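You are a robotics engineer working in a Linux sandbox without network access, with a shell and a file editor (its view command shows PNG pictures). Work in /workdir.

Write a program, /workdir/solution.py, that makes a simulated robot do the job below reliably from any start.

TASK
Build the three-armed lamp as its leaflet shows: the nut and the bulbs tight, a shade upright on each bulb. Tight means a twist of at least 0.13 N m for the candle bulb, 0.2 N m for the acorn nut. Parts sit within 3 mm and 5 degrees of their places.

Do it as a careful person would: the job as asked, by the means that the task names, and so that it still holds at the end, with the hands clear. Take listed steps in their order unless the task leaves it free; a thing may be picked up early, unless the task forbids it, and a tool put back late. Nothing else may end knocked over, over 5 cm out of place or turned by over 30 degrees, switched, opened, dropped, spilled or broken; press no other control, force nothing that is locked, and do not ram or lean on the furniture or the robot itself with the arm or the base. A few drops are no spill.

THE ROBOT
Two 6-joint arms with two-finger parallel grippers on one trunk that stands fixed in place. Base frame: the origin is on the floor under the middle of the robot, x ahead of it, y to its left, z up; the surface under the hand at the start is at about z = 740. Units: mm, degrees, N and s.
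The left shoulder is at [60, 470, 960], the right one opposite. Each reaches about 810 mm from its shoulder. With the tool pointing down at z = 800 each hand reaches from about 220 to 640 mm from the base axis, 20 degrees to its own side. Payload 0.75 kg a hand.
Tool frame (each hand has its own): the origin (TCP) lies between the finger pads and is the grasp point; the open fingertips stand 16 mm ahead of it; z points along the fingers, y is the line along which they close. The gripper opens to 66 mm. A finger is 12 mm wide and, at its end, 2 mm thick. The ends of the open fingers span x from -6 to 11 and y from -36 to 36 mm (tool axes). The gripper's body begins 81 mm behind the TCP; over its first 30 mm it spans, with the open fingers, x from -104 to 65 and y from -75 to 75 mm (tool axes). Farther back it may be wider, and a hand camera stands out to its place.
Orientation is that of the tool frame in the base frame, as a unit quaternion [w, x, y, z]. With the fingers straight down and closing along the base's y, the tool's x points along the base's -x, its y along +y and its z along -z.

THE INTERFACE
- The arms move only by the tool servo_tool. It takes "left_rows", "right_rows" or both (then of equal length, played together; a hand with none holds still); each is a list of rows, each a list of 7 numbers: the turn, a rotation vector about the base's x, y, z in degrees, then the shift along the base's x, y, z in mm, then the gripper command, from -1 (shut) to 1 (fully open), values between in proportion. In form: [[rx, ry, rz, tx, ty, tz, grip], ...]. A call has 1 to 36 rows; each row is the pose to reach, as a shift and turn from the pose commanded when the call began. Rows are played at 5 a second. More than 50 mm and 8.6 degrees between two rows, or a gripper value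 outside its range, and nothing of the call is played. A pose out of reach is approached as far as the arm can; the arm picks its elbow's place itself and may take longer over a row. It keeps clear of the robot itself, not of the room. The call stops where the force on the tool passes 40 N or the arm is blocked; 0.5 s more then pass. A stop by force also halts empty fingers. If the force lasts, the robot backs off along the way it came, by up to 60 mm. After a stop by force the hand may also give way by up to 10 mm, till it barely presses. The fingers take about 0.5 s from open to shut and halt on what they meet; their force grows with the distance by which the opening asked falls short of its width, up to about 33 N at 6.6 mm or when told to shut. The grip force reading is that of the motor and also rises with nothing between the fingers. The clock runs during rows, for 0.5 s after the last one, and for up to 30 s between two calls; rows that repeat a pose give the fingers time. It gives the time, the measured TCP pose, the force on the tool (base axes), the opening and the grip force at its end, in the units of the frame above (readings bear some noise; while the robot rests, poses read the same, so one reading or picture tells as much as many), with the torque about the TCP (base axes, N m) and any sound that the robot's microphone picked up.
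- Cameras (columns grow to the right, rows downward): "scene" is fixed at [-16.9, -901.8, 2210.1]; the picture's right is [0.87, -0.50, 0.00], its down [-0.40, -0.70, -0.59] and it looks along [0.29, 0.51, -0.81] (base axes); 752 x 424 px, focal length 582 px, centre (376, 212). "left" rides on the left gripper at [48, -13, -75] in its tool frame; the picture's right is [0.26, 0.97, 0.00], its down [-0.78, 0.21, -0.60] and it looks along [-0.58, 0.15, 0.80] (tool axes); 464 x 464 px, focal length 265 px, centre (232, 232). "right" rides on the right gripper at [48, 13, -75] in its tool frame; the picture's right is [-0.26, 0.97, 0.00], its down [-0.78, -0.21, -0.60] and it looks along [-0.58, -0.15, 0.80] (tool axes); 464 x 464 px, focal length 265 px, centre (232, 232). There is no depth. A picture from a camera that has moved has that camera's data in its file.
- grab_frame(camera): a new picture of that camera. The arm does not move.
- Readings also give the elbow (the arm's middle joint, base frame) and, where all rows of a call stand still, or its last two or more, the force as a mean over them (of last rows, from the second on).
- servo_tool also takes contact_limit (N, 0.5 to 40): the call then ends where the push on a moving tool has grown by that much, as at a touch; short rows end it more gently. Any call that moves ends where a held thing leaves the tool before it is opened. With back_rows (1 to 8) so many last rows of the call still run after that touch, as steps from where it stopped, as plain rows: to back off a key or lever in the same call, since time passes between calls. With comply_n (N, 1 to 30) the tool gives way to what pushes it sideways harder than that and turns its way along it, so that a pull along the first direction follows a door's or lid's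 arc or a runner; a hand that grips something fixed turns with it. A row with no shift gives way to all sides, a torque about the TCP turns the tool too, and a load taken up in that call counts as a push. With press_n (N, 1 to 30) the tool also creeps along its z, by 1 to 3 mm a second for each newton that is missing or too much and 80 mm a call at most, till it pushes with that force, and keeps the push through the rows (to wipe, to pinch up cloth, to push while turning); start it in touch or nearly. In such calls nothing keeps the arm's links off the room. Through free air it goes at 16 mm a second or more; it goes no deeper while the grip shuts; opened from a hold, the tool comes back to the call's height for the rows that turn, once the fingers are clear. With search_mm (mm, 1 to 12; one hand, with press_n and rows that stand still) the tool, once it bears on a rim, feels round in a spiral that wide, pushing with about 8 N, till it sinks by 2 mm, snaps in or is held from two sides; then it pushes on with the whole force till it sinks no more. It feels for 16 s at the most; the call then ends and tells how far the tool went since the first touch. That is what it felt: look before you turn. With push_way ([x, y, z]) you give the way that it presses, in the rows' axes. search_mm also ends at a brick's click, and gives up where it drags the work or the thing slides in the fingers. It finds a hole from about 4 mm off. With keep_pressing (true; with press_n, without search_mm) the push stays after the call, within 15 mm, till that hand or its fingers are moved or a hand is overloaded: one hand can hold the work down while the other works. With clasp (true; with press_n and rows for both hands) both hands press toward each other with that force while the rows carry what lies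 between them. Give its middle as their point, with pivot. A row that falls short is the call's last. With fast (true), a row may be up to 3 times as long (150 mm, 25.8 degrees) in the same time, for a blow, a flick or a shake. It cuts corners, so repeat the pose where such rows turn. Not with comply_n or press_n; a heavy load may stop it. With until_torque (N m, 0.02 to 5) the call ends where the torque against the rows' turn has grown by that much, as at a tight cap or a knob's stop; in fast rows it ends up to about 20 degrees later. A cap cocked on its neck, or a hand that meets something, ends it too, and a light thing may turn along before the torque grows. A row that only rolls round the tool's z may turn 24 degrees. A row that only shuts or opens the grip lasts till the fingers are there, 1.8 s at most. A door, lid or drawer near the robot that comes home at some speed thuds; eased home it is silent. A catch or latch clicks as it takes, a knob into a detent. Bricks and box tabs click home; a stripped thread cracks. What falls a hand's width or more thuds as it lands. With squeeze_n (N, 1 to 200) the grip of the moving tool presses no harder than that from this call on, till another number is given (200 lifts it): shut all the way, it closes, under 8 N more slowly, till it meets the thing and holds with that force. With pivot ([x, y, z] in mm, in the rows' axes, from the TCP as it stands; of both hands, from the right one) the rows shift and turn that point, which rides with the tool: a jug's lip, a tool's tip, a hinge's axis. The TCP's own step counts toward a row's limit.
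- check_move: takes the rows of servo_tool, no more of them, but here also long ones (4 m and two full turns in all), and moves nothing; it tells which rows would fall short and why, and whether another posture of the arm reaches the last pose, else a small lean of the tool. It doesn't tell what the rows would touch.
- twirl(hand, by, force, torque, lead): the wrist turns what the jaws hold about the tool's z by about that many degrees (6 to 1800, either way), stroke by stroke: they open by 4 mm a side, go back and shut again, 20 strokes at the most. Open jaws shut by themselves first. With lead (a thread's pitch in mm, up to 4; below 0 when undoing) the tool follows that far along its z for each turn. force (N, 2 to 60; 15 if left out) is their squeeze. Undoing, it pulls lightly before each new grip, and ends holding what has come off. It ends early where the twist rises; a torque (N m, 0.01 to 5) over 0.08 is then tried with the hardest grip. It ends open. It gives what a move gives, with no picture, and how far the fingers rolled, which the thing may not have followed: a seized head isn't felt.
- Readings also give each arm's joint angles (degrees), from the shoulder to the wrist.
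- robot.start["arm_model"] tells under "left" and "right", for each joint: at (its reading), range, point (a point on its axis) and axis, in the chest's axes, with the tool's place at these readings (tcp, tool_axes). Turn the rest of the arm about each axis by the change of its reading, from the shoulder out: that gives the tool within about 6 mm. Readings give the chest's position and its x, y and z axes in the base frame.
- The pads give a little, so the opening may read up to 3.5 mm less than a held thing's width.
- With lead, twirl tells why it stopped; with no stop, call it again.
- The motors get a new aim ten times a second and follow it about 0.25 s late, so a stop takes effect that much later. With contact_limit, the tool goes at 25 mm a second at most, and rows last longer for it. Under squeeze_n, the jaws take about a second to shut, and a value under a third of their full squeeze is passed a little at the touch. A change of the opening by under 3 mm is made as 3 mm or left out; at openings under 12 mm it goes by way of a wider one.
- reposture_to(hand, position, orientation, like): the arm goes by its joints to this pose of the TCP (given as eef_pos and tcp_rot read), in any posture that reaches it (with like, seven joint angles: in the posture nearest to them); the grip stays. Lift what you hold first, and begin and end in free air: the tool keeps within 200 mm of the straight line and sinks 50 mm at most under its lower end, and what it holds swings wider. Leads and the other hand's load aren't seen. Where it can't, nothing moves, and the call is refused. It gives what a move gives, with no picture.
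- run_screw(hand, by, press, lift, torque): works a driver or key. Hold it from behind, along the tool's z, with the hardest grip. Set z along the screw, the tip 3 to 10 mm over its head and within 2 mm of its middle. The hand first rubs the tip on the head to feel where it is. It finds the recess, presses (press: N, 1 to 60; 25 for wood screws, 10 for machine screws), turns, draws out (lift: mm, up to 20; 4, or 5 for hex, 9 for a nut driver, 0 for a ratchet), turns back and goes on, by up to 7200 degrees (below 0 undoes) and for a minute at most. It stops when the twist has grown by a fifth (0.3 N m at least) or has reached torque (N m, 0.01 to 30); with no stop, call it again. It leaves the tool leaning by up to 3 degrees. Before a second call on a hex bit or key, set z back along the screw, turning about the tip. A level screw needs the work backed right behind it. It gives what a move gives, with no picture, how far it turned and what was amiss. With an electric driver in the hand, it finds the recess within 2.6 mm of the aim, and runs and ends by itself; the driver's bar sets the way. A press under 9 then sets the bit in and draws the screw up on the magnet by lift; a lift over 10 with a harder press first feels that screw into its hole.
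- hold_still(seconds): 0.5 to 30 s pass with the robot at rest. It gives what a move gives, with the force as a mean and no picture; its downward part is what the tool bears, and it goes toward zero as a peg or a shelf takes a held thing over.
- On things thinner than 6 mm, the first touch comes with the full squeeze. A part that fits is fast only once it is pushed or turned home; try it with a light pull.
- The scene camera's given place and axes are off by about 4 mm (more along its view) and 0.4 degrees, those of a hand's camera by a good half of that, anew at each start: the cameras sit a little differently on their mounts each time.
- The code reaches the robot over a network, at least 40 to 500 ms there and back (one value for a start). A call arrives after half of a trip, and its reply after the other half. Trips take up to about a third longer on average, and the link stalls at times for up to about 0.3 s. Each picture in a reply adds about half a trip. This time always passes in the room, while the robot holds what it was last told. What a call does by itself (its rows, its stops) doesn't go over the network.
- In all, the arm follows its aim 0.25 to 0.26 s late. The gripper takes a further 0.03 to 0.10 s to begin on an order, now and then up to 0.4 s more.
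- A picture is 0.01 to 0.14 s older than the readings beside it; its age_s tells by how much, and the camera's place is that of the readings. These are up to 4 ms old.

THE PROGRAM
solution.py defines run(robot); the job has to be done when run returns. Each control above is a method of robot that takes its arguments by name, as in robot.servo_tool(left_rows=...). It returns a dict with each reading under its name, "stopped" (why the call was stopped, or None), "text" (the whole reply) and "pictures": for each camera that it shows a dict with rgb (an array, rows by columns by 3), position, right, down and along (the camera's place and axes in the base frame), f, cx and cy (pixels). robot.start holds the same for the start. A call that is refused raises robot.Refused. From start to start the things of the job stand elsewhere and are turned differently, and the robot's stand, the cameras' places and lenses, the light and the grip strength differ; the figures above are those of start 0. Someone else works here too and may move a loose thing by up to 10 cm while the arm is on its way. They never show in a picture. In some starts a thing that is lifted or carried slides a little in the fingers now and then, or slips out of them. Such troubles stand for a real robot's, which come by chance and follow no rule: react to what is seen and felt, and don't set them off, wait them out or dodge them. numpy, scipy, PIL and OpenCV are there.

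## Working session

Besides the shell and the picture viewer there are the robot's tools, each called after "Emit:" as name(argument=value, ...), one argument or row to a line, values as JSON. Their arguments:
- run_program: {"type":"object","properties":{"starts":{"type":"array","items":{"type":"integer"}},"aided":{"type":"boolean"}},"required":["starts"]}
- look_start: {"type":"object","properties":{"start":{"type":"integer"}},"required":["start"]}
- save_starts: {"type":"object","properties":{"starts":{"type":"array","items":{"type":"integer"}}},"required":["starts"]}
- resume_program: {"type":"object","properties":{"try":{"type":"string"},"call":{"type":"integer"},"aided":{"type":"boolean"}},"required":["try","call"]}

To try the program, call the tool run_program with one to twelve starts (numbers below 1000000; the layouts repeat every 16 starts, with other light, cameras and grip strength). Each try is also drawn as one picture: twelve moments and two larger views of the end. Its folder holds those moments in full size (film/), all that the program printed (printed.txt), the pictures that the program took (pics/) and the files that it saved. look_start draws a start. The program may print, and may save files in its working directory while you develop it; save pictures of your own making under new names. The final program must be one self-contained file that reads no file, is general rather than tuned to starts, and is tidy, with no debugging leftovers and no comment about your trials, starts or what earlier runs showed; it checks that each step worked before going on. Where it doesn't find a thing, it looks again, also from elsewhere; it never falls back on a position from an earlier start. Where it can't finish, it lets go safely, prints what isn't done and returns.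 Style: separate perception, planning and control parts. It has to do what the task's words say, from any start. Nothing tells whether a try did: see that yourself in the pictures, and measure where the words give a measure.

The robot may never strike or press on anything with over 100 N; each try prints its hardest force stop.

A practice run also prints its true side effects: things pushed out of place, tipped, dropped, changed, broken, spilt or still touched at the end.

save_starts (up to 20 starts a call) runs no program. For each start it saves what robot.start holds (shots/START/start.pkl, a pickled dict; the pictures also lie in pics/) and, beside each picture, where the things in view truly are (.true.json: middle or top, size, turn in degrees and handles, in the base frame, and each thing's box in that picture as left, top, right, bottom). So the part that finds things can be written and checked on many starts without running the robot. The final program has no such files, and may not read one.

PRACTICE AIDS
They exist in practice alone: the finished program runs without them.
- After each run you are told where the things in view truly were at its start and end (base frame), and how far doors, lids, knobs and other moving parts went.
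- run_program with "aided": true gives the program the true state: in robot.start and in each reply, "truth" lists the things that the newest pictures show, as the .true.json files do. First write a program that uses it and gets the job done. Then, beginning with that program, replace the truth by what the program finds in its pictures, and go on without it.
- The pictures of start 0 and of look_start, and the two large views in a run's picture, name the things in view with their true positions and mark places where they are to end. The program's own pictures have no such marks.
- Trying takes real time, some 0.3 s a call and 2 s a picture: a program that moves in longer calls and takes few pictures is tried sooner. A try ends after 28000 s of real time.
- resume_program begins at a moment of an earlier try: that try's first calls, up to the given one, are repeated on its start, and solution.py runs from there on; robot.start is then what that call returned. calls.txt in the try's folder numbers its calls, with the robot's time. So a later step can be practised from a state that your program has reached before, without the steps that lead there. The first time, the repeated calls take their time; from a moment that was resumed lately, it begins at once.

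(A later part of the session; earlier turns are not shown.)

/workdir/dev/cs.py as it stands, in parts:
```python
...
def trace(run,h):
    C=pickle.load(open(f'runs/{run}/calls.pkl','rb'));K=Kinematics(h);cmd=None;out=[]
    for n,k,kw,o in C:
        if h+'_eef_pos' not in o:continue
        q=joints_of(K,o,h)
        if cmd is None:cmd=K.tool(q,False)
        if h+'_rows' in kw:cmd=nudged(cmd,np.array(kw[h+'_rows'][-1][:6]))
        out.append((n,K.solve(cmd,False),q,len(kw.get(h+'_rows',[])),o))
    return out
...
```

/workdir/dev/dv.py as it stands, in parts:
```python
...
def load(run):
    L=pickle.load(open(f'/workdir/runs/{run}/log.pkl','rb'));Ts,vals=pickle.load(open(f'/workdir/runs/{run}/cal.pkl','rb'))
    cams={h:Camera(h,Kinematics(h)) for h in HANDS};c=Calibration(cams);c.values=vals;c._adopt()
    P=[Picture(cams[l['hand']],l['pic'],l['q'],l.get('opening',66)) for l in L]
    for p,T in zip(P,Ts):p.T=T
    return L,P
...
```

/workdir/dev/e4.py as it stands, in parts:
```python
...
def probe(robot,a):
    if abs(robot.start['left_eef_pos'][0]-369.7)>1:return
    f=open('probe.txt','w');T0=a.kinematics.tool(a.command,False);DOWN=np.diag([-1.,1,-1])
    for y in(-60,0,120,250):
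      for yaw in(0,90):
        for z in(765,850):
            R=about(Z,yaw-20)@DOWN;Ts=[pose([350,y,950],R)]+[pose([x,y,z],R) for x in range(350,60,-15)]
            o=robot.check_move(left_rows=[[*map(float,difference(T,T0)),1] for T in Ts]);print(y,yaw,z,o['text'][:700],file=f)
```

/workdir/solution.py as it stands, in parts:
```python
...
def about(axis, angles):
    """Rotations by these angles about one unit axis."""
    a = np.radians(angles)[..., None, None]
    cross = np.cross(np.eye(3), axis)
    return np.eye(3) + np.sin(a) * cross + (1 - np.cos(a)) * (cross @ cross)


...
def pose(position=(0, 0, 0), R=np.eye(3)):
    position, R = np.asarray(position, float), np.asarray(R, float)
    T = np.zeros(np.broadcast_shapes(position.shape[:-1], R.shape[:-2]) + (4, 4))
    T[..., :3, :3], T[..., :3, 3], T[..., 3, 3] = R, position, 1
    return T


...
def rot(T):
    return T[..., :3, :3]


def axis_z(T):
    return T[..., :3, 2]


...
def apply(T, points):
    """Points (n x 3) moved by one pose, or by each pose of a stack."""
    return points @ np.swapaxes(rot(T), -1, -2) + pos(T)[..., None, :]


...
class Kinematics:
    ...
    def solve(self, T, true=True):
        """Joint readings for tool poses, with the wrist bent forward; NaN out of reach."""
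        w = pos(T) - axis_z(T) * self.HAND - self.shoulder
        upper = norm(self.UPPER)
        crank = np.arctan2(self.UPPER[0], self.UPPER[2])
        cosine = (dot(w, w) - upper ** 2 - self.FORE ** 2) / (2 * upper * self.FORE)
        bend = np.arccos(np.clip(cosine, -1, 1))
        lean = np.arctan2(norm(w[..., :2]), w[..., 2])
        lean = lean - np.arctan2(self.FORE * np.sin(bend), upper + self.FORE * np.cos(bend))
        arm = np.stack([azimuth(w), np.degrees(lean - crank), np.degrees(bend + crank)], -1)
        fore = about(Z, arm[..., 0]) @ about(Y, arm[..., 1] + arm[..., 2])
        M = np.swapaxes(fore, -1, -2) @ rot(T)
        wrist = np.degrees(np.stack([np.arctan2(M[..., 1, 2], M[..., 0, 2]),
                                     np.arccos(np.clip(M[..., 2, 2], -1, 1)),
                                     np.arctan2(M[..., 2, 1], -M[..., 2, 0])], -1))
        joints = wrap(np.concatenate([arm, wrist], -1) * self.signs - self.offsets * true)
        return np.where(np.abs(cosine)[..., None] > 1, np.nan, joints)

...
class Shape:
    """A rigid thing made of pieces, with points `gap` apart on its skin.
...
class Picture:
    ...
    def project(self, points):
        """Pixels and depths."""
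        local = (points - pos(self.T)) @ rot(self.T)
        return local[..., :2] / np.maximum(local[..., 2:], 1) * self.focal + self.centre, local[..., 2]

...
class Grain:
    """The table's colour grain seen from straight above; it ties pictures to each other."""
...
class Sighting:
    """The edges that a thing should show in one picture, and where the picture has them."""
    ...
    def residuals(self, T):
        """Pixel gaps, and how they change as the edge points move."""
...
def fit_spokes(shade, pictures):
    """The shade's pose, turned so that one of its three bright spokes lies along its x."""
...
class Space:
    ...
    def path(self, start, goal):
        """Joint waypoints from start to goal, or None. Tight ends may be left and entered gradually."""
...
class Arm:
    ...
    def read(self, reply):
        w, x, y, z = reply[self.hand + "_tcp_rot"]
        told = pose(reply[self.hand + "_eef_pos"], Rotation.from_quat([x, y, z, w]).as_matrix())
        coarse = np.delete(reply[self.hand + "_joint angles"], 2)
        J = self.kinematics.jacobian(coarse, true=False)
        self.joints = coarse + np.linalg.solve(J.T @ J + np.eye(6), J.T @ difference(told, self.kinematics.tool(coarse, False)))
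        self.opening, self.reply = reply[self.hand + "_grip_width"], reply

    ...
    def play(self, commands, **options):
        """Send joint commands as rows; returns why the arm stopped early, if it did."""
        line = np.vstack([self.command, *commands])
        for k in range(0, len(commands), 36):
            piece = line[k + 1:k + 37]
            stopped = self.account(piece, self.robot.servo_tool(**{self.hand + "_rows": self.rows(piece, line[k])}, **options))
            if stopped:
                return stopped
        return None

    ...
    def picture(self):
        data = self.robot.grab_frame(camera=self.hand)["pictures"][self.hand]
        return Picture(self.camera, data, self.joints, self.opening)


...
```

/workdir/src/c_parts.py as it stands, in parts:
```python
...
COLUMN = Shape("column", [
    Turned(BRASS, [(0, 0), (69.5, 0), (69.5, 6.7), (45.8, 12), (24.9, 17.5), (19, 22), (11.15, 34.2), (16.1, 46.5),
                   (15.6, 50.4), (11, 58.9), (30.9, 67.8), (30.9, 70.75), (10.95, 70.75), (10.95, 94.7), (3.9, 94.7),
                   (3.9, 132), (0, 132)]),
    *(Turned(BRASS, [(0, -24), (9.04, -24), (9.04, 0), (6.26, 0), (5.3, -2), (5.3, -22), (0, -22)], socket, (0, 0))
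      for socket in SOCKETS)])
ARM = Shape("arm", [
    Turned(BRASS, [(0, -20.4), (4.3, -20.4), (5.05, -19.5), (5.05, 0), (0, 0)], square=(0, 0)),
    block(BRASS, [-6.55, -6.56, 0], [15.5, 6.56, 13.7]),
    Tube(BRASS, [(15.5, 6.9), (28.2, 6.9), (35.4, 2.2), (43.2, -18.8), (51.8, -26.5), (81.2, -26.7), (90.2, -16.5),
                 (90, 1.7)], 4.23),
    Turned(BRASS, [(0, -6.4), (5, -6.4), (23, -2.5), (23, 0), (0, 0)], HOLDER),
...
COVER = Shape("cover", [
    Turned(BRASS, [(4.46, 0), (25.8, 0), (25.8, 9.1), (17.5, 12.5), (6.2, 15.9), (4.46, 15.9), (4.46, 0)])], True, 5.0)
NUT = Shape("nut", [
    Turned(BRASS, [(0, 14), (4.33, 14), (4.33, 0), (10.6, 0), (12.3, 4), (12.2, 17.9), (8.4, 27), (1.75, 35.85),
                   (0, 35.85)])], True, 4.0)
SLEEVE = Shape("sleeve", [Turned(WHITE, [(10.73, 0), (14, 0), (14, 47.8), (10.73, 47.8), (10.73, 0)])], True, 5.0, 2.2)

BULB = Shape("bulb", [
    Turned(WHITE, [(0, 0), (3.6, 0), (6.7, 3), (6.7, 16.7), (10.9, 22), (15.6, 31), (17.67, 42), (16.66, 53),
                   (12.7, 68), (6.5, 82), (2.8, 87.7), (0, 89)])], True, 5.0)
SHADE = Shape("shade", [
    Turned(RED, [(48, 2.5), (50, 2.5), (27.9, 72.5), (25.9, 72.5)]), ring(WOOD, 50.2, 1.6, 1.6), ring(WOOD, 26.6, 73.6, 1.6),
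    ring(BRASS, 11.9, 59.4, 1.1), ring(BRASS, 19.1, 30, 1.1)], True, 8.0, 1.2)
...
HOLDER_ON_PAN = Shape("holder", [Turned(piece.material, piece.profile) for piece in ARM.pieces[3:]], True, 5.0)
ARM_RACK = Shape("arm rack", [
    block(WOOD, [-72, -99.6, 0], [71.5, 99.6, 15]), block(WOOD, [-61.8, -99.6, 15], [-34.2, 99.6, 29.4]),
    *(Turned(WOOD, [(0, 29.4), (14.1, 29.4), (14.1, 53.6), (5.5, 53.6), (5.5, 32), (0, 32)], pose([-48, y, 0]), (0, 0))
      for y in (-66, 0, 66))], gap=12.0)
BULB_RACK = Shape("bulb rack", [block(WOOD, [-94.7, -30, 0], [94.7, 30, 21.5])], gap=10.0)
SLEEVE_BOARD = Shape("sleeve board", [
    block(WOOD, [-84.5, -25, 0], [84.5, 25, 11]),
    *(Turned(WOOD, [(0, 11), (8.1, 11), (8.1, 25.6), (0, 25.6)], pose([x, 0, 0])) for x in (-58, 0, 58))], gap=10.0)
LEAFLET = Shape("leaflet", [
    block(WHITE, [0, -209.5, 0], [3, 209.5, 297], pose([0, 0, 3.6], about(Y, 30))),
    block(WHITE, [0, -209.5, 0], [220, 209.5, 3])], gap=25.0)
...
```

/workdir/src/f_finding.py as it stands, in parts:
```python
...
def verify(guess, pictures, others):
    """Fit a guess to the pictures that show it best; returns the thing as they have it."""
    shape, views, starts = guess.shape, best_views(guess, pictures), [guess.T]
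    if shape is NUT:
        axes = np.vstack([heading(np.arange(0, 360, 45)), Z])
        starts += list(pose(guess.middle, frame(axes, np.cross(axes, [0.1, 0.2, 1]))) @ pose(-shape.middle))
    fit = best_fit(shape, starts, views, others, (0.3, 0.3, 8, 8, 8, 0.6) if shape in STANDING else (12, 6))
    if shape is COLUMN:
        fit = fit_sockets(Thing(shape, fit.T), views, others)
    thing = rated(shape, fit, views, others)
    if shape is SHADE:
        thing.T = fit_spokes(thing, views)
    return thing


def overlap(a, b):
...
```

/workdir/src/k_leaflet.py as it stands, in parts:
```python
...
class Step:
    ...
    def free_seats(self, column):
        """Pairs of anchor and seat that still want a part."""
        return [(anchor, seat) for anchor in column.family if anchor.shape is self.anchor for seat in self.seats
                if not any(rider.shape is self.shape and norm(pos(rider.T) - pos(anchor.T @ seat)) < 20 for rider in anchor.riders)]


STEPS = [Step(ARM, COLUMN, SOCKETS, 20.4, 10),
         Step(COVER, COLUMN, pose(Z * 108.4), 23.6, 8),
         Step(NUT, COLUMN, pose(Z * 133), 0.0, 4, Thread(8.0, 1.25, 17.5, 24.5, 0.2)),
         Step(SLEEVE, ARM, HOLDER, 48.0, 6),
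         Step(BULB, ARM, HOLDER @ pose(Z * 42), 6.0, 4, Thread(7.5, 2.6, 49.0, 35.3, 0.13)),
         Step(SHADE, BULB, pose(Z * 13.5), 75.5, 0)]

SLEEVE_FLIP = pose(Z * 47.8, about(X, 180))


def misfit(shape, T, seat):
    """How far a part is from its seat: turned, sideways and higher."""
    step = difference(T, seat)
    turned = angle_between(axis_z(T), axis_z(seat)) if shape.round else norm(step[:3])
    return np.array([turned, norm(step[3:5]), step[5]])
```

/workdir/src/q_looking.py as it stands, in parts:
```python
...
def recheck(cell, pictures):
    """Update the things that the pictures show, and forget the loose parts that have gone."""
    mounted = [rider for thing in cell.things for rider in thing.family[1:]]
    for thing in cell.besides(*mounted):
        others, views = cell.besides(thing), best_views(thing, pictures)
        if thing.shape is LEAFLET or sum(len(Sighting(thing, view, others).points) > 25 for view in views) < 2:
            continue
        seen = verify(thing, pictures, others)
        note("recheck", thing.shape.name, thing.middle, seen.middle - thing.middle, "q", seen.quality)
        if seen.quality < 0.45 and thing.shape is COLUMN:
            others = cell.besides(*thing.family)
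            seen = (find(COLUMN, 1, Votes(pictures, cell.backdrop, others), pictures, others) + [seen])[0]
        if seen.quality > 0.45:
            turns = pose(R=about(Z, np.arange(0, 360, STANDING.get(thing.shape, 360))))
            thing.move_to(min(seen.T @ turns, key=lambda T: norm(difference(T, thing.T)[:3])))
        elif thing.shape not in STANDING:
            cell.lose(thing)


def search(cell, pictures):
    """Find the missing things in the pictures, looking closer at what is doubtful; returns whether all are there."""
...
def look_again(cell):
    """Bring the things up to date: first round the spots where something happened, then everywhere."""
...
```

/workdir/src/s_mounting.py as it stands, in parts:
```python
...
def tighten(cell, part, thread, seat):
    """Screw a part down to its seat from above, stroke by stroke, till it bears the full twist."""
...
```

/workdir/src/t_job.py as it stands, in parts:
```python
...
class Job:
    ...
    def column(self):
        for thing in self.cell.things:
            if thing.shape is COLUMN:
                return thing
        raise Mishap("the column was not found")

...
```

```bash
    arm.glide(shifted(goal, Z * 7) @ inverse(arm.load.T), 0.3)
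    arm.settle(shifted(goal, Z * 3) @ inverse(arm.load.T), tolerance=(2.0, 4.0, 1.5))
    arm.press(2, 3)
    thing = let_go(cell, arm)
    arm.open_to(OPEN)
    if not cell.refit(thing, [cell.snap(arm)], (3, 3, 6, 5, 5, 1), (9, 6, 4, 2, 2)):
        raise cell.lose(thing)


def haul(cell, column, site):
    """Slide the heavy column towards its site, and see where it has got to."""
    plan = plan_haul(cell.arms, column, cell.besides(column), site)
    if plan is None:
        raise Mishap("no grasp was found to slide the column")
    arm, grasp, width, poses = plan
    note("haul", arm.hand, width, pos(poses[0]), pos(poses[-1]), "site", pos(site), difference(site, column.T))
    cell.park(cell.other(arm))
    grip(cell, arm, column, grasp, width)
    arm.haul(poses @ inverse(poses[0]) @ arm.tool, unit(pos(poses[-1]) - pos(poses[0])) * 11 + Z * 6)
    let_go(cell, arm)
    column.move_to(pose([*pos(column.T)[:2], site[2, 3]], about(Z, azimuth(column.T[:3, 0]))))
    arm.open_to(OPEN)
    pictures = [cell.snap(arm)]
    for viewer in (cell.other(arm), arm):
        if cell.view(viewer, column.middle, [pos(picture.T) for picture in pictures], subject=column, distance=190):
            pictures.append(cell.snap(viewer))
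    seen = verify(column, pictures, cell.besides(column))
    note("hauled", difference(seen.T, column.T), "to site", difference(site, seen.T), seen.quality, pictures=pictures, things=[seen])
    if seen.quality < 0.45:
        raise Mishap("the column is not where it was slid to")
    column.move_to(seen.T)
EOF
cat > src/s_mounting.py <<'EOF'


# ======================================================================================
# Skills: seating a part, and screwing it tight
# ======================================================================================

ANCHOR_SLACK = (0.7, 0.7, 2, 2, 2, 1)


def line_up(cell, arm, step, anchor, seat):
    """Hold the load just over its seat, judged from pictures of both; returns the seat by the arm's readings."""
    viewer, hover = cell.other(arm), Z * (step.depth + 5)
    seated = anchor.T @ seat @ inverse(arm.load.T)
    ahead = arm.kinematics.solve(np.array([shifted(seated, hover + Z * 17), shifted(seated, hover / 2), seated, stand_off(seated)]))
    cell.go(arm, *ahead)
    cell.spots = [pos(anchor.T @ seat)]
    points = pos(anchor.T @ seat) + np.outer(step.depth + np.array([-12, 1, 10, 22, 35]), Z)
    eyes, watching = [pos(arm.camera.place(arm.joints))], False
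    for _ in range(6):
        if not watching:
            if not cell.view(viewer, points, eyes, ahead, anchor):
                cell.park(viewer)
            eyes.append(pos(viewer.camera.place(viewer.joints)))
        pictures = measure_load(cell, arm)
        watching = cell.refit(anchor, pictures, ANCHOR_SLACK)
        if not watching and len(eyes) > 2:
            raise Mishap(f"the {anchor.shape.name} is not where it was")
        if watching:
            target = arm.tool @ inverse(pictures[0].tool) @ anchor.T @ seat
            error = misfit(step.shape, arm.carried.T, shifted(target, hover))
            note("   lined", error)
            if (np.abs(error) < (1.8, 1.3, 4)).all():
                return target
            goal = shifted(target, hover) @ inverse(arm.load.T)
            arm.glide(shifted(goal, Z * 2), 0.25)
            arm.settle(goal, pos(arm.load.T), (1.0, 0.8, 2.0))
    raise Mishap(f"the {step.shape.name} could not be lined up")


def lower(cell, arm, step, anchor, seat, target):
    """Take the lined-up load down and press it home; returns whether the pictures show it seated."""
    def tool_at(height):
        return shifted(target, Z * height) @ inverse(arm.load.T)

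    if step.force:
        arm.settle(tool_at(step.depth + 4), pos(arm.load.T), (1.0, 0.6, 2.0), 3)
        arm.slide(tool_at(max(step.depth - 3, 0)), 0.12)
        arm.press(step.force, int(step.depth / 2.5) + 5)
        note("   pressed", misfit(step.shape, arm.carried.T, target))
        if misfit(step.shape, arm.carried.T, target)[2] > 3:
            arm.press(step.force, int(step.depth / 2.5) + 5, search_mm=3)
            note("   searched", misfit(step.shape, arm.carried.T, target))
    else:
        arm.slide(tool_at(step.depth / 2), 0.2)
        arm.slide(tool_at(4), 0.12)
        arm.settle(tool_at(1), tolerance=(2.0, 1.5, 2.0), tries=4)
    pictures = measure_load(cell, arm)
    error = misfit(step.shape, pictures[0].tool @ arm.load.T, anchor.T @ seat)
    note("   lowered", error)
    return bool((np.abs(error) < ((6, 3, 3) if step.force else (9, 7, 7))).all())


def inspect(cell, part, seat, pictures):
    """Whether the pictures show a part at its seat."""
    found = cell.refit(part, pictures, (3, 3))
    note("   inspect", misfit(part.shape, part.T, seat))
    return found and bool((np.abs(misfit(part.shape, part.T, seat)) < (5, 3.5, 3)).all())


def mount(cell, arm, step, anchor, seat):
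    """Put an arm's load at its seat in the anchor, and let it go there."""
    for _ in range(3):
        target = line_up(cell, arm, step, anchor, seat)
        if lower(cell, arm, step, anchor, seat, target):
            break
        arm.glide(shifted(arm.tool, Z * (step.depth + 15 - misfit(step.shape, arm.carried.T, target)[2])), 0.25)
    else:
        raise Mishap(f"the {step.shape.name} does not go into its place")
    part = let_go(cell, arm)
    arm.open_to(OPEN)
    pictures = [cell.snap(hand) for hand in cell.arms]
    cell.refit(anchor, pictures, ANCHOR_SLACK, (4, 2, 2))
    part.move_to(pose(pos(anchor.T @ seat), turn_onto(axis_z(part.T), axis_z(anchor.T)) @ rot(part.T)))
    if not inspect(cell, part, anchor.T @ seat, pictures):
        raise Mishap(f"the {step.shape.name} did not stay in its place")
    anchor.riders.append(part)


def wind_back(arm):
    """Roll the open hand back for a new stroke; returns the twist that the wrist's friction alone shows."""
    arm.pin()
    arm.roll(WOUND_BACK - 6 - arm.rolled)
    arm.roll(6, 3)
    return arm.twist


def stroke(arm, thread, idle):
    """Roll on till the wrist's end or till the thread is tight; returns the highest twist that it bore."""
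    peak, end = 0.0, -WOUND_BACK
    while arm.rolled < end - 10:
        if not arm.roll(min(end - arm.rolled, 160), 8, until_torque=0.08) and arm.twist - idle < 0.12:
            continue
        twists = []
        while len(twists) < 25 and arm.rolled < end + 8:
            if arm.roll(2, 1):
                raise Mishap(f"the {arm.hand} hand was stopped as it turned")
            twists.append(arm.twist - idle)
            peak = max(peak, twists[-1])
            slipping = len(twists) > 8 and max(twists[-8:]) < max(twists[:-8]) + 0.01
            if peak > FULL_TWIST or slipping and peak > 0.1 or len(twists) > 5 and peak < 0.08:
                break
        note("   twists", np.array(twists), "idle", idle, "rolled", arm.rolled)
        if peak > 0.1:
            break
    return peak


FULL_TWIST = 0.28


def tighten(cell, part, thread, seat):
    """Screw a part down to its seat from above, stroke by stroke, till it bears the full twist."""
    plan = plan_thread_grip(cell.arms, pos(part.T) + Z * thread.height, cell.things)
    if plan is None:
        raise Mishap(f"the {part.shape.name} cannot be reached from above")
    arm, tool, wait = plan
    viewer = cell.other(arm)
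    ahead = arm.kinematics.solve(tool @ pose(R=about(Z, np.arange(0, 330, 40))))
    arm.open_to(OPEN)
    cell.go(arm, wait, *ahead)
    cell.spots = [part.middle]
    if not cell.view(viewer, part.middle + np.outer([-8, 0, 8], Z), [pos(arm.camera.place(arm.joints))], ahead, part, 170):
        cell.park(viewer)
    pictures = [cell.snap(arm), cell.snap(viewer)]
    if not cell.refit(part, pictures, (2, 3)):
        raise Mishap(f"the {part.shape.name} is not on its thread")
    left = max(part.T[2, 3] - seat[2, 3], 0)
    foot = arm.tool @ inverse(pictures[0].tool) @ pose([*pos(part.T)[:2], seat[2, 3]], rot(tool))
    note("tighten", part.shape.name, arm.hand, "left", left, misfit(part.shape, part.T, seat))
    shut_on(arm, shifted(foot, Z * (thread.height + left)), thread.width, 200)
    firm = 0
    for _ in range(int(thread.length / thread.pitch * 1.2) + 6):
        arm.open_to(opening_for(thread.width))
        idle = wind_back(arm)
        arm.settle(shifted(foot, Z * (thread.height + left)), tolerance=(1.5, 1.3, 1.5), tries=4)
        arm.shut(200)
        if arm.opening < thread.width - 7:
            raise Mishap(f"the {part.shape.name} is not on its thread")
        twist = stroke(arm, thread, idle)
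        left = max(left - thread.pitch * (arm.rolled - WOUND_BACK) / 360, 0)
        firm += twist > 1.2 * thread.twist
        note("   stroke", twist, "idle", idle, "left", left, "w", arm.opening)
        if twist > FULL_TWIST or firm == 2:
            break
    withdraw(arm, OPEN)
    part.move_to(pose(pos(seat), turn_onto(axis_z(part.T), axis_z(seat)) @ rot(part.T)))
    if not inspect(cell, part, seat, [cell.snap(arm), cell.snap(viewer)]) or not firm:
        raise Mishap(f"the {part.shape.name} did not come tight on its seat")
EOF
cat > src/t_job.py <<'EOF'


# ======================================================================================
# The job
# ======================================================================================

class Job:
    """Works through the leaflet; what comes next always follows from what is on the lamp."""

    def __init__(self, robot):
        self.cell = Cell(robot)
        self.site = None  # where the column is to stand
        self.tight = []  # the parts that have been screwed tight
        self.checked = False

    @property
    def column(self):
        for thing in self.cell.things:
            if thing.shape is COLUMN:
                return thing
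        raise Mishap("the column was not found")

    @property
    def loose(self):
        lamp = self.column.family
        return [thing for thing in self.cell.things if thing.shape not in STANDING and thing not in lamp]

    def places_for(self, part):
        site = self.column.T if self.site is None else self.site
        return spare_places(part, self.cell.besides(part), self.cell.table, self.column.T, site)

    def move_aside(self, parts):
        """Carry the first of these parts that can be taken to a free place; returns whether there was one."""
        for part in parts:
            places = self.places_for(part)
            plan = fetch(self.cell, [part], places, LIFT, False) if len(places) else None
            if plan:
                put_down(self.cell, *plan)
                return True
        return False

    def stand_column(self):
        """One move towards having the column in reach with room round it; returns whether one was needed."""
        column, loose = self.column, self.loose
        if self.site is None:
            self.site = choose_site(column, self.cell.besides(column, *loose), loose, self.cell.table)
        if self.site is None:
            raise Mishap("no place was found to build the lamp")
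        there = norm(pos(column.T) - pos(self.site)) < 25 and thread_reach(column.T) < FARTHEST_THREAD
        site = column.T if there else self.site
        if self.move_aside([part for part in loose if in_the_way(part, column.T, site)]):
            return True
        if not there:
            haul(self.cell, column, site)
        return not there

    def add_part(self, step):
        """Fetch one part of a step, and put it at one of that step's free seats."""
        cell, seats = self.cell, step.free_seats(self.column)
        parts = [part for part in self.loose if part.shape is step.shape]
        if not parts:
            raise Mishap(f"no {step.shape.name} was found")
        goals = np.array([anchor.T @ seat for anchor, seat in seats])
        goals = np.vstack([goals, goals @ SLEEVE_FLIP]) if step.shape is SLEEVE else goals
        plan = fetch(cell, parts, goals, step.depth + 22, True)
        if plan is None:
            near = [other for other in self.loose if 0 < norm(other.middle - parts[0].middle) < other.shape.radius + 90]
            if not self.move_aside(sorted(near, key=lambda other: norm(other.middle - parts[0].middle))):
                raise Mishap(f"no grasp was found for the {step.shape.name}")
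            return
        arm, goal = plan
        if axis_z(goal)[2] < 0:
            goal, arm.load.T = goal @ SLEEVE_FLIP, arm.load.T @ SLEEVE_FLIP
        anchor, _ = min(seats, key=lambda pair: norm(pos(pair[0].T @ pair[1]) - pos(goal)))
        mount(cell, arm, step, anchor, inverse(anchor.T) @ goal)

    def next_move(self):
        """Do the next thing that the lamp lacks; returns whether it lacked any."""
        column = self.column
        if not column.riders and self.stand_column():
            return True
        for step in STEPS:
            for anchor in column.family:
                for part in anchor.riders:
                    if part.shape is step.shape and step.thread and part not in self.tight:
                        tighten(self.cell, part, step.thread, anchor.T @ step.seats[0] @ pose(-Z * step.thread.length))
                        self.tight.append(part)
                        return True
            if step.free_seats(column):
                self.add_part(step)
                return True
        return False

    def free_hands(self):
        """After a mishap: back both hands off, and put down what they still hold."""
        cell = self.cell
        for arm in cell.arms:
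            if arm.load and arm.load.shape is COLUMN:
                let_go(cell, arm)
            elif arm.load:
                arm.shut(SQUEEZE[arm.load.shape])
                if arm.opening < 2.5:
                    cell.spots = [np.append(pos(arm.tool)[:2], TABLE_Z + 20)]
                    arm.load = None
            if not arm.load:
                arm.open_to(opening_for(arm.opening))
            if cell.space(arm).clearance(arm.joints[None])[0] < 8:
                arm.slide(shifted(arm.tool, Z * LIFT) if arm.load else arm.tool @ pose(-Z * 40))
        for arm in cell.arms:
            if arm.load:
                for lying in (arm.source, arm.carried):
                    goal = plan_place(arm, arm.opening, self.places_for(lying), cell.things, LIFT)
                    if goal is not None:
                        spots = cell.spots
                        put_down(cell, arm, goal)
                        cell.spots += spots
                        break
                else:
                    raise Mishap(f"no place was found to put the {arm.load.shape.name} down")

    def undone(self):
        """What the lamp still lacks, in words."""
        lamp = [part for thing in self.cell.things if thing.shape is COLUMN for part in thing.family]
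        wants = []
        for step in STEPS:
            total = sum(group.get(step.shape, 0) for group in STOCK)
            done = sum(part.shape is step.shape and (not step.thread or part in self.tight) for part in lamp)
            if done < total:
                wants.append(f"{total - done} x {step.shape.name}")
        return wants

    def work(self, refused):
        """Go on until the lamp is whole, or until the mishaps show that it will not be."""
        upset, in_a_row, mishaps = True, 0, 0
        while in_a_row < 6 and mishaps < 30:
            try:
                if upset:
                    self.free_hands()
                    look_again(self.cell)
                    upset = False
                mark(self)
                if not self.next_move():
                    break
                in_a_row = 0
            except (Mishap, refused) as mishap:
                print(f"Trying again: {mishap}")
                note("MISHAP", mishap, trace=True)
                upset, in_a_row, mishaps = True, in_a_row + 1, mishaps + 1


def run(robot):
    job = Job(robot)
    job.work(robot.Refused)
    for arm in job.cell.arms:
        job.cell.park(arm)
    wants = job.undone()
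    print("Not done: " + ", ".join(wants) if wants else "The lamp is built.")
EOF
./build.sh && python -c "import lib"
```

```text
bash: git: command not found
bash: git: command not found
```

```bash
cd /workdir && python - <<'EOF'
def sub(path,a,b,count=1):
    s=open(path).read();assert a in s,(path,a[:60]);open(path,'w').write(s.replace(a,b,count))
sub('src/t_job.py','''            for anchor in column.family:
                for part in anchor.riders:
                    if part.shape is step.shape and step.thread and part not in self.tight:
                        tighten(self.cell, part, step.thread, anchor.T @ step.seats[0] @ pose(-Z * step.thread.length))
                        self.tight.append(part)
                        return True
''','''            for anchor, part in [(anchor, part) for anchor in column.family for part in anchor.riders]:
                if part.shape is step.shape and step.thread and part not in self.tight:
                    anchor.riders.remove(part)
                    tighten(self.cell, part, step.thread, anchor.T @ step.seats[0] @ pose(-Z * step.thread.length))
                    anchor.riders.append(part)
                    self.tight.append(part)
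                    return True
''')
sub('src/t_job.py','''    def free_hands(self):''','''    def count_in(self):
        """Count the loose parts as mounted that were found sitting at a free seat."""
        for step in STEPS:
            for (anchor, seat), part in itertools.product(step.free_seats(self.column), self.loose):
                turned, sideways, higher = misfit(step.shape, part.T, anchor.T @ seat)
                lowest = -3 - (step.thread.length if step.thread else 0)
                if part.shape is step.shape and turned < 5 and sideways < 3.5 and lowest < higher < 3:
                    anchor.riders.append(part)

    def free_hands(self):''')
sub('src/t_job.py','''                    look_again(self.cell)
''','''                    look_again(self.cell)
                    self.count_in()
''')
sub('src/q_looking.py','''        if seen.quality > 0.45:
            turns''','''        if seen.quality > 0.45:
            seen.T = seen.T @ SLEEVE_FLIP if thing.shape is SLEEVE and axis_z(seen.T)[2] < -0.9 else seen.T
            turns''') if 0 else None
sub('src/f_finding.py','''    if shape is SHADE:
        thing.T = fit_spokes(thing, views)
''','''    if shape is SHADE:
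        thing.T = fit_spokes(thing, views)
    if shape is SLEEVE and axis_z(thing.T)[2] < 0:
        thing.T = thing.T @ SLEEVE_FLIP
''')
sub('src/k_leaflet.py','''SLEEVE_FLIP = pose(Z * 47.8, about(X, 180))

''','')
sub('src/c_parts.py','''
BULB = Shape(''','''SLEEVE_FLIP = pose(Z * 47.8, about(X, 180))

BULB = Shape(''')
sub('src/s_mounting.py','''FULL_TWIST = 0.28


''','')
sub('src/s_mounting.py','''ANCHOR_SLACK = (0.7, 0.7, 2, 2, 2, 1)
''','''ANCHOR_SLACK = (0.7, 0.7, 2, 2, 2, 1)
FULL_TWIST = 0.28  # N m: well over what the nut and the bulbs need
''')
EOF
cat > dev/h.py <<'EOF'


# ---------------- dev harness
import pickle,time,os,sys,traceback,types,resource
np.set_printoptions(precision=2,suppress=True,linewidth=220)
cv2.setNumThreads(1)
SH={s.name:s for s in (LEAFLET,COLUMN,SHADE,ARM_RACK,BULB_RACK,SLEEVE_BOARD,ARM,COVER,BULB,SLEEVE,NUT,HOLDER_ON_PAN)}
LOG=open('log.txt','w');CALLS=[];SPY=[None];SHOTS=[];NSHOT=[0]
def log(*a):
    s=SPY[0];print(f'{s.n:4d}' if s else '',*[round(float(x),2) if isinstance(x,(float,np.floating)) else x for x in a],file=LOG,flush=True)
class Spy:
    def __init__(s,r,n=0):s.r=r;s.n=n;s.start=r.start;s.Refused=r.Refused;s.last=r.start;s.truth=None;SPY[0]=s
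    def __getattr__(s,k):
        f=getattr(s.r,k)
        def g(**kw):
            s.n+=1;o=f(**kw)
            if k!='grab_frame' and k!='check_move':s.last=o
            if o.get('truth'):s.truth=o['truth']
            CALLS.append((s.n,k,{a:(np.array(b,np.float32) if 'rows' in a else b) for a,b in kw.items()},{a:b for a,b in o.items() if a not in('pictures','text')}))
            opts={a:b for a,b in kw.items() if 'rows' not in a};snd=[v for a,v in o.items() if 'sound' in a and v]
            if k=='servo_tool' and (o.get('stopped') or 'out of reach' in o['text'] or snd or 'search_mm' in kw):log('      call',opts,'|',o.get('stopped'),snd,'|',brief(o))
            return o
        return g
def brief(o):
    return ' / '.join(l for l in o['text'].split('\n') if not l.startswith(('left_','right_','chest','clock')))[:300]
MOD=sys.modules['sol']=types.ModuleType('sol')
for _k,_v in list(globals().items()):
    if isinstance(_v,type) and _v.__module__==__name__:_v.__module__='sol';setattr(MOD,_k,_v)
class Pk(pickle.Pickler):
    def persistent_id(s,o):
        if isinstance(o,Shape) and o.name in SH:return o.name
        if isinstance(o,Spy):return 'robot'
        if isinstance(o,Grain):
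            if not os.path.exists('grain.pkl'):pickle.dump((o.cell,o.values,o.weights),open('grain.pkl','wb'))
            return 'grain'
def mark(job):
    s=SPY[0]
    with open(f'{s.n}.ck','wb') as f:Pk(f).dump(job)
    log('---- mark clock',s.last['clock'],'cpu',int(time.process_time()),'mem',resource.getrusage(0).ru_maxrss//1024)
    if STOP(job):raise KeyboardInterrupt
def restore(path,spy):
    class U(pickle.Unpickler):
        def persistent_load(s,k):return spy if k=='robot' else Grain(*pickle.load(open(os.path.dirname(path)+'/grain.pkl','rb'))) if k=='grain' else SH[k]
    return U(open(path,'rb')).load()
def overlay(p,things,size=300,focus=None,radius=None,label=''):
    focus=things[0].middle if focus is None else focus;radius=radius or max(things[0].shape.radius,35)
    c,d=p.project(np.array(focus));h=np.clip(radius/max(d,20)*p.focal*1.15,15,232);s=size/2/h;c=np.clip(c,h,464-h)
    M=np.array([[s,0,size/2-s*c[0]],[0,s,size/2-s*c[1]]]);im=cv2.warpAffine(p.rgb,M,(size,size),flags=cv2.INTER_CUBIC)
    for t in things:
        S=Sighting(t,p,[o for o in things if o is not t])
        if len(S.points)<2:continue
        S.search(t.T,2);r=S.residuals(t.T)[0];ok=(abs(r)<1)&(S.strength>0.4)
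        for (u,v),k in zip(p.project(apply(t.T,S.points))[0]*s+M[:,2],ok):cv2.circle(im,(int(u*8),int(v*8)),6,(0,255,0) if k else (255,0,0),-1,cv2.LINE_AA,3)
    im=cv2.rotate(im,cv2.ROTATE_180) if rot(p.T)[2,1]>0 else im
    cv2.putText(im,label,(2,12),0,0.45,(255,255,0));os.makedirs('ov',exist_ok=True);NSHOT[0]+=1
    cv2.imwrite(f'ov/{SPY[0].n if SPY[0] else 0:04d}_{NSHOT[0]:03d}.jpg',im[...,::-1])
def note(*a,pictures=(),things=(),trace=False):
    if a:log(*a)
    if trace:log('      at',' < '.join(f'{f.name}' for f in traceback.extract_tb(sys.exc_info()[2])[::-1]))
    for p in pictures:overlay(p,things,label=f'{SPY[0].n if SPY[0] else 0} {str(a[0]).strip()} {p.camera.hand}')
def of(c,shape):return [t for t in c.things if t.shape is shape]
STOP=lambda job:False
RESUME=None
_run,_Job=run,Job
def run(robot):
    global Job
    spy=Spy(robot,RESUME[1] if RESUME else 0)
    try:
        if RESUME:
            job=restore(f'/workdir/runs/{RESUME[0]}/{RESUME[1]}.ck',spy);Job=lambda r:job
        _run(spy)
    except KeyboardInterrupt:print('stopped')
    except Exception:log(traceback.format_exc());print(traceback.format_exc()[-500:])
    log('END clock',spy.last['clock'],'cpu',int(time.process_time()))
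    pickle.dump(CALLS,open('calls.pkl','wb'))
EOF
python - <<'EOF'
def sub(path,a,b,count=1):
    s=open(path).read();assert a in s,(path,a[:60]);open(path,'w').write(s.replace(a,b,count))
p='/workdir/src/t_job.py'
sub(p,"        self.checked = False\n","        self.upset = True  # the hands and the things have to be seen to before going on\n")
sub(p,"        upset, in_a_row, mishaps = True, 0, 0\n","        in_a_row = mishaps = 0\n")
sub(p,"                if upset:\n","                if self.upset:\n")
sub(p,"                    upset = False\n","                    self.upset = False\n")
sub(p,"                upset, in_a_row, mishaps = True,","                self.upset, in_a_row, mishaps = True,")
EOF
echo 'STOP=lambda job:True' > dev/c.py; ./build.sh dev/h.py dev/c.py; cd /tmp && python -c "exec(open('/workdir/solution.py').read())"
```

```text
(no output)
```

Emit:
run_program(
  starts=[1,2,4,13,14,15],
)

```text
start 1: the program ran to its end; ended at 138 s after 55 calls; force stops 0; side effects: none; picture: runs/022_start1/film.png
truly, at the start (base frame, mm): lamp column middle [505.0, 13.0, 807.0], turned -94.0 degrees; lamp arm middle [528.0, 184.0, 783.0], turned -24.0 degrees; candle sleeve middle [316.0, -235.0, 764.0], turned 45.0 degrees; small red shade middle [642.0, -167.0, 778.0], turned -176.0 degrees; lamp arm middle [580.0, 317.0, 805.0], turned 97.0 degrees; candle sleeve middle [464.0, -120.0, 764.0], turned -47.0 degrees; small red shade middle [540.0, -443.0, 778.0], turned 126.0 degrees; lamp arm middle [759.0, 443.0, 756.0], turned -34.0 degrees; candle sleeve middle [364.0, -337.0, 764.0], turned 42.0 degrees; small red shade middle [489.0, -287.0, 778.0], turned -90.0 degrees; column cover middle [359.0, 71.0,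 748.0], turned 79.0 degrees; candle bulb middle [422.0, 173.0, 757.0], turned -72.0 degrees; candle bulb middle [311.0, 360.0, 757.0], turned -27.0 degrees; candle bulb middle [388.0, 503.0, 757.0], turned 140.0 degrees; acorn nut middle [643.0, 126.0, 753.0], turned -116.0 degrees; sleeve board middle [370.0, -185.0, 753.0], turned -90.0 degrees
truly, at the end (base frame, mm): lamp column middle [505.0, 13.0, 807.0], turned -94.0 degrees; lamp arm middle [528.0, 184.0, 783.0], turned -24.0 degrees; candle sleeve middle [316.0, -235.0, 764.0], turned 45.0 degrees; small red shade middle [642.0, -167.0, 778.0], turned -176.0 degrees; lamp arm middle [580.0, 317.0, 805.0], turned 97.0 degrees; candle sleeve middle [464.0, -120.0, 764.0], turned -47.0 degrees; small red shade middle [540.0, -443.0, 778.0], turned 126.0 degrees; lamp arm middle [759.0, 443.0, 756.0], turned -34.0 degrees; candle sleeve middle [364.0, -337.0, 764.0], turned 42.0 degrees; small red shade middle [489.0, -287.0, 778.0], turned -90.0 degrees; column cover middle [359.0, 71.0, 748.0], turned 79.0 degrees; candle bulb middle [422.0, 173.0, 757.0], turned -72.0 degrees; candle bulb middle [311.0, 360.0, 757.0], turned -27.0 degrees; candle bulb middle [388.0, 503.0, 757.0], turned 140.0 degrees; acorn nut middle [643.0, 126.0, 753.0], turned -116.0 degrees; arm rack middle [580.0, 311.0, 767.0], turned 97.0 degrees
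stopped

start 2: the program ran to its end; ended at 142 s after 51 calls; force stops 0; side effects: none; picture: runs/022_start2/film.png
truly, at the start (base frame, mm): lamp column middle [520.0, 12.0, 807.0], turned 90.0 degrees; lamp arm middle [391.0, 282.0, 805.0], turned 97.0 degrees; candle sleeve middle [417.0, -371.0, 764.0], turned -25.0 degrees; small red shade middle [352.0, -25.0, 778.0], turned -36.0 degrees; lamp arm middle [457.0, 290.0, 805.0], turned 97.0 degrees; candle sleeve middle [347.0, -149.0, 764.0], turned -77.0 degrees; small red shade middle [566.0, -372.0, 778.0], turned -6.0 degrees; lamp arm middle [489.0, 397.0, 763.0], turned -111.0 degrees; candle sleeve middle [358.0, -228.0, 764.0], turned 19.0 degrees; small red shade middle [308.0, -436.0, 778.0], turned -155.0 degrees; column cover middle [217.0, 12.0, 748.0], turned -135.0 degrees; candle bulb middle [466.0, 159.0, 757.0], turned 109.0 degrees; candle bulb middle [292.0, 468.0, 757.0], turned -121.0 degrees; candle bulb middle [370.0, 126.0, 757.0], turned 52.0 degrees; acorn nut middle [414.0, -171.0, 753.0], turned 115.0 degrees; sleeve board middle [270.0, -235.0, 753.0], turned -90.0 degrees
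truly, at the end (base frame, mm): lamp column middle [520.0, 12.0, 807.0], turned 90.0 degrees; lamp arm middle [391.0, 282.0, 805.0], turned 97.0 degrees; candle sleeve middle [417.0, -371.0, 764.0], turned -25.0 degrees; small red shade middle [352.0, -25.0, 778.0], turned -36.0 degrees; lamp arm middle [457.0, 290.0, 805.0], turned 97.0 degrees; candle sleeve middle [347.0, -149.0, 764.0], turned -77.0 degrees; small red shade middle [566.0, -372.0, 778.0], turned -6.0 degrees; lamp arm middle [489.0, 397.0, 763.0], turned -111.0 degrees; candle sleeve middle [358.0, -228.0, 764.0], turned 19.0 degrees; small red shade middle [308.0, -436.0, 778.0], turned -155.0 degrees; column cover middle [217.0, 12.0, 748.0], turned -135.0 degrees; candle bulb middle [466.0, 159.0, 757.0], turned 109.0 degrees; candle bulb middle [292.0, 468.0, 757.0], turned -121.0 degrees; candle bulb middle [370.0, 126.0, 757.0], turned 52.0 degrees; acorn nut middle [414.0, -171.0, 753.0], turned 115.0 degrees; arm rack middle [458.0, 284.0, 767.0], turned 97.0 degrees
stopped

start 4: the program ran to its end; ended at 60 s after 36 calls; force stops 0; side effects: none; picture: runs/022_start4/film.png
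truly, at the start (base frame, mm): lamp column middle [420.0, 50.0, 807.0], turned -90.0 degrees; lamp arm middle [394.0, 426.0, 756.0], turned 31.0 degrees; small red shade middle [474.0, -107.0, 778.0], turned -7.0 degrees; lamp arm middle [502.0, 182.0, 783.0], turned 162.0 degrees; candle sleeve middle [291.0, -350.0, 764.0], turned -16.0 degrees; small red shade middle [614.0, -303.0, 778.0], turned -119.0 degrees; lamp arm middle [630.0, 300.0, 763.0], turned 103.0 degrees; candle sleeve middle [489.0, -224.0, 764.0], turned -72.0 degrees; small red shade middle [393.0, -239.0, 778.0], turned -87.0 degrees; column cover middle [307.0, 63.0, 748.0], turned -99.0 degrees; candle bulb middle [318.0, 166.0, 757.0], turned 119.0 degrees; candle bulb middle [221.0, 84.0, 757.0], turned -149.0 degrees; candle bulb middle [562.0, 99.0, 757.0], turned 11.0 degrees; acorn nut middle [312.0, -58.0, 753.0], turned -46.0 degrees; sleeve board middle [270.0, -185.0, 753.0], turned -90.0 degrees; arm rack middle [476.0, 314.0, 767.0], turned 88.0 degrees
truly, at the end (base frame, mm): lamp column middle [420.0, 50.0, 807.0], turned -90.0 degrees; lamp arm middle [394.0, 426.0, 756.0], turned 31.0 degrees; candle sleeve middle [214.0, -240.0, 764.0], turned -33.0 degrees; small red shade middle [474.0, -107.0, 778.0], turned -7.0 degrees; lamp arm middle [502.0, 182.0, 783.0], turned 162.0 degrees; candle sleeve middle [291.0, -350.0, 764.0], turned -16.0 degrees; small red shade middle [614.0, -303.0, 778.0], turned -119.0 degrees; lamp arm middle [630.0, 300.0, 763.0], turned 103.0 degrees; candle sleeve middle [489.0, -224.0, 764.0], turned -72.0 degrees; small red shade middle [393.0, -239.0, 778.0], turned -87.0 degrees; column cover middle [307.0, 63.0, 748.0], turned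 -99.0 degrees; candle bulb middle [318.0, 166.0, 757.0], turned 119.0 degrees; candle bulb middle [221.0, 84.0, 757.0], turned -149.0 degrees; candle bulb middle [562.0, 99.0, 757.0], turned 11.0 degrees; acorn nut middle [312.0, -58.0, 753.0], turned -46.0 degrees; bulb rack middle [285.0, 340.0, 751.0], turned -90.0 degrees
stopped

start 13: the program ran to its end; ended at 75 s after 38 calls; force stops 0; side effects: none; picture: runs/022_start13/film.png
truly, at the start (base frame, mm): lamp column middle [560.0, -120.0, 807.0], turned 85.0 degrees; lamp arm middle [464.0, 279.0, 767.0], turned -137.0 degrees; candle sleeve middle [393.0, 57.0, 764.0], turned 73.0 degrees; small red shade middle [609.0, -295.0, 778.0], turned 179.0 degrees; lamp arm middle [532.0, 88.0, 783.0], turned -171.0 degrees; candle sleeve middle [325.0, -132.0, 764.0], turned 50.0 degrees; small red shade middle [615.0, -518.0, 778.0], turned -119.0 degrees; lamp arm middle [664.0, 230.0, 799.0], turned -158.0 degrees; small red shade middle [485.0, -328.0, 778.0], turned -92.0 degrees; column cover middle [314.0, 77.0, 748.0], turned -89.0 degrees; candle bulb middle [353.0, -53.0, 757.0], turned 100.0 degrees; candle bulb middle [493.0, 359.0, 757.0], turned -72.0 degrees; candle bulb middle [640.0, 73.0, 757.0], turned 25.0 degrees; acorn nut middle [431.0, -153.0, 753.0], turned -77.0 degrees; sleeve board middle [358.0, -337.0, 753.0], turned -69.0 degrees; bulb rack middle [385.0, 240.0, 751.0], turned -90.0 degrees
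truly, at the end (base frame, mm): lamp column middle [560.0, -120.0, 807.0], turned 85.0 degrees; lamp arm middle [464.0, 279.0, 767.0], turned -137.0 degrees; candle sleeve middle [393.0, 57.0, 764.0], turned 73.0 degrees; small red shade middle [609.0, -295.0, 778.0], turned 179.0 degrees; lamp arm middle [532.0, 88.0, 783.0], turned -171.0 degrees; candle sleeve middle [325.0, -132.0, 764.0], turned 50.0 degrees; small red shade middle [615.0, -518.0, 778.0], turned -119.0 degrees; lamp arm middle [664.0, 230.0, 799.0], turned -158.0 degrees; candle sleeve middle [377.0, -264.0, 764.0], turned 84.0 degrees; small red shade middle [485.0, -328.0, 778.0], turned -92.0 degrees; column cover middle [314.0, 77.0, 748.0], turned -89.0 degrees; candle bulb middle [353.0, -53.0, 757.0], turned 100.0 degrees; candle bulb middle [493.0, 359.0, 757.0], turned -72.0 degrees; candle bulb middle [640.0, 73.0, 757.0], turned 25.0 degrees; acorn nut middle [431.0, -153.0, 753.0], turned -77.0 degrees; sleeve board middle [358.0, -337.0, 753.0], turned -69.0 degrees
stopped

start 14: the program ran to its end; ended at 100 s after 42 calls; force stops 0; side effects: none; picture: runs/022_start14/film.png
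truly, at the start (base frame, mm): lamp column middle [574.0, -35.0, 807.0], turned -18.0 degrees; lamp arm middle [335.0, 465.0, 783.0], turned -145.0 degrees; candle sleeve middle [422.0, -187.0, 764.0], turned 24.0 degrees; small red shade middle [564.0, -223.0, 778.0], turned -71.0 degrees; lamp arm middle [478.0, 171.0, 764.0], turned -20.0 degrees; candle sleeve middle [395.0, -410.0, 764.0], turned -167.0 degrees; small red shade middle [648.0, -410.0, 778.0], turned 26.0 degrees; lamp arm middle [596.0, 327.0, 766.0], turned -119.0 degrees; candle sleeve middle [269.0, -217.0, 764.0], turned -106.0 degrees; small red shade middle [430.0, -300.0, 778.0], turned -90.0 degrees; column cover middle [306.0, -74.0, 748.0], turned -17.0 degrees; candle bulb middle [298.0, 67.0, 757.0], turned -130.0 degrees; candle bulb middle [533.0, 427.0, 757.0], turned -129.0 degrees; candle bulb middle [409.0, 60.0, 757.0], turned -108.0 degrees; acorn nut middle [286.0, -363.0, 753.0], turned 116.0 degrees; sleeve board middle [315.0, -221.0, 753.0], turned -78.0 degrees
truly, at the end (base frame, mm): lamp column middle [574.0, -35.0, 807.0], turned -18.0 degrees; lamp arm middle [335.0, 465.0, 783.0], turned -145.0 degrees; candle sleeve middle [422.0, -187.0, 764.0], turned 24.0 degrees; small red shade middle [564.0, -223.0, 778.0], turned -71.0 degrees; lamp arm middle [478.0, 171.0, 764.0], turned -20.0 degrees; candle sleeve middle [395.0, -410.0, 764.0], turned -167.0 degrees; small red shade middle [648.0, -410.0, 778.0], turned 26.0 degrees; lamp arm middle [596.0, 327.0, 766.0], turned -119.0 degrees; candle sleeve middle [269.0, -217.0, 764.0], turned -106.0 degrees; small red shade middle [430.0, -300.0, 778.0], turned -90.0 degrees; column cover middle [306.0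, -74.0, 748.0], turned -17.0 degrees; candle bulb middle [298.0, 67.0, 757.0], turned -130.0 degrees; candle bulb middle [533.0, 427.0, 757.0], turned -129.0 degrees; candle bulb middle [409.0, 60.0, 757.0], turned -108.0 degrees; acorn nut middle [286.0, -363.0, 753.0], turned 116.0 degrees; arm rack middle [515.0, 263.0, 767.0], turned 91.0 degrees
stopped

start 15: the program ran to its end; ended at 63 s after 34 calls; force stops 0; side effects: none; picture: runs/022_start15/film.png
truly, at the start (base frame, mm): lamp column middle [524.0, 113.0, 807.0], turned -82.0 degrees; lamp arm middle [664.0, 321.0, 763.0], turned -29.0 degrees; candle sleeve middle [393.0, 14.0, 764.0], turned -40.0 degrees; small red shade middle [595.0, -64.0, 778.0], turned 103.0 degrees; lamp arm middle [536.0, 360.0, 772.0], turned 97.0 degrees; candle sleeve middle [480.0, -332.0, 764.0], turned 106.0 degrees; small red shade middle [740.0, -363.0, 778.0], turned 165.0 degrees; lamp arm middle [358.0, 167.0, 759.0], turned 140.0 degrees; candle sleeve middle [363.0, -265.0, 764.0], turned -51.0 degrees; small red shade middle [460.0, -213.0, 778.0], turned -177.0 degrees; column cover middle [354.0, 156.0, 748.0], turned 65.0 degrees; candle bulb middle [671.0, 502.0, 757.0], turned -41.0 degrees; candle bulb middle [307.0, 423.0, 757.0], turned 147.0 degrees; candle bulb middle [527.0, 500.0, 757.0], turned -32.0 degrees; acorn nut middle [647.0, 33.0, 753.0], turned 172.0 degrees; sleeve board middle [355.0, -91.0, 753.0], turned -90.0 degrees
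truly, at the end (base frame, mm): lamp column middle [524.0, 113.0, 807.0], turned -82.0 degrees; lamp arm middle [664.0, 321.0, 763.0], turned -29.0 degrees; candle sleeve middle [393.0, 14.0, 764.0], turned -40.0 degrees; small red shade middle [595.0, -64.0, 778.0], turned 103.0 degrees; lamp arm middle [536.0, 360.0, 772.0], turned 97.0 degrees; candle sleeve middle [480.0, -332.0, 764.0], turned 106.0 degrees; small red shade middle [740.0, -363.0, 778.0], turned 165.0 degrees; lamp arm middle [358.0, 167.0, 759.0], turned 140.0 degrees; candle sleeve middle [363.0, -265.0, 764.0], turned -51.0 degrees; small red shade middle [460.0, -213.0, 778.0], turned -177.0 degrees; column cover middle [354.0, 156.0, 748.0], turned 65.0 degrees; candle bulb middle [671.0, 502.0, 757.0], turned -41.0 degrees; candle bulb middle [307.0, 423.0, 757.0], turned 147.0 degrees; candle bulb middle [527.0, 500.0, 757.0], turned -32.0 degrees; acorn nut middle [647.0, 33.0, 753.0], turned 172.0 degrees; bulb rack middle [385.0, 390.0, 751.0], turned -90.0 degrees
stopped
```

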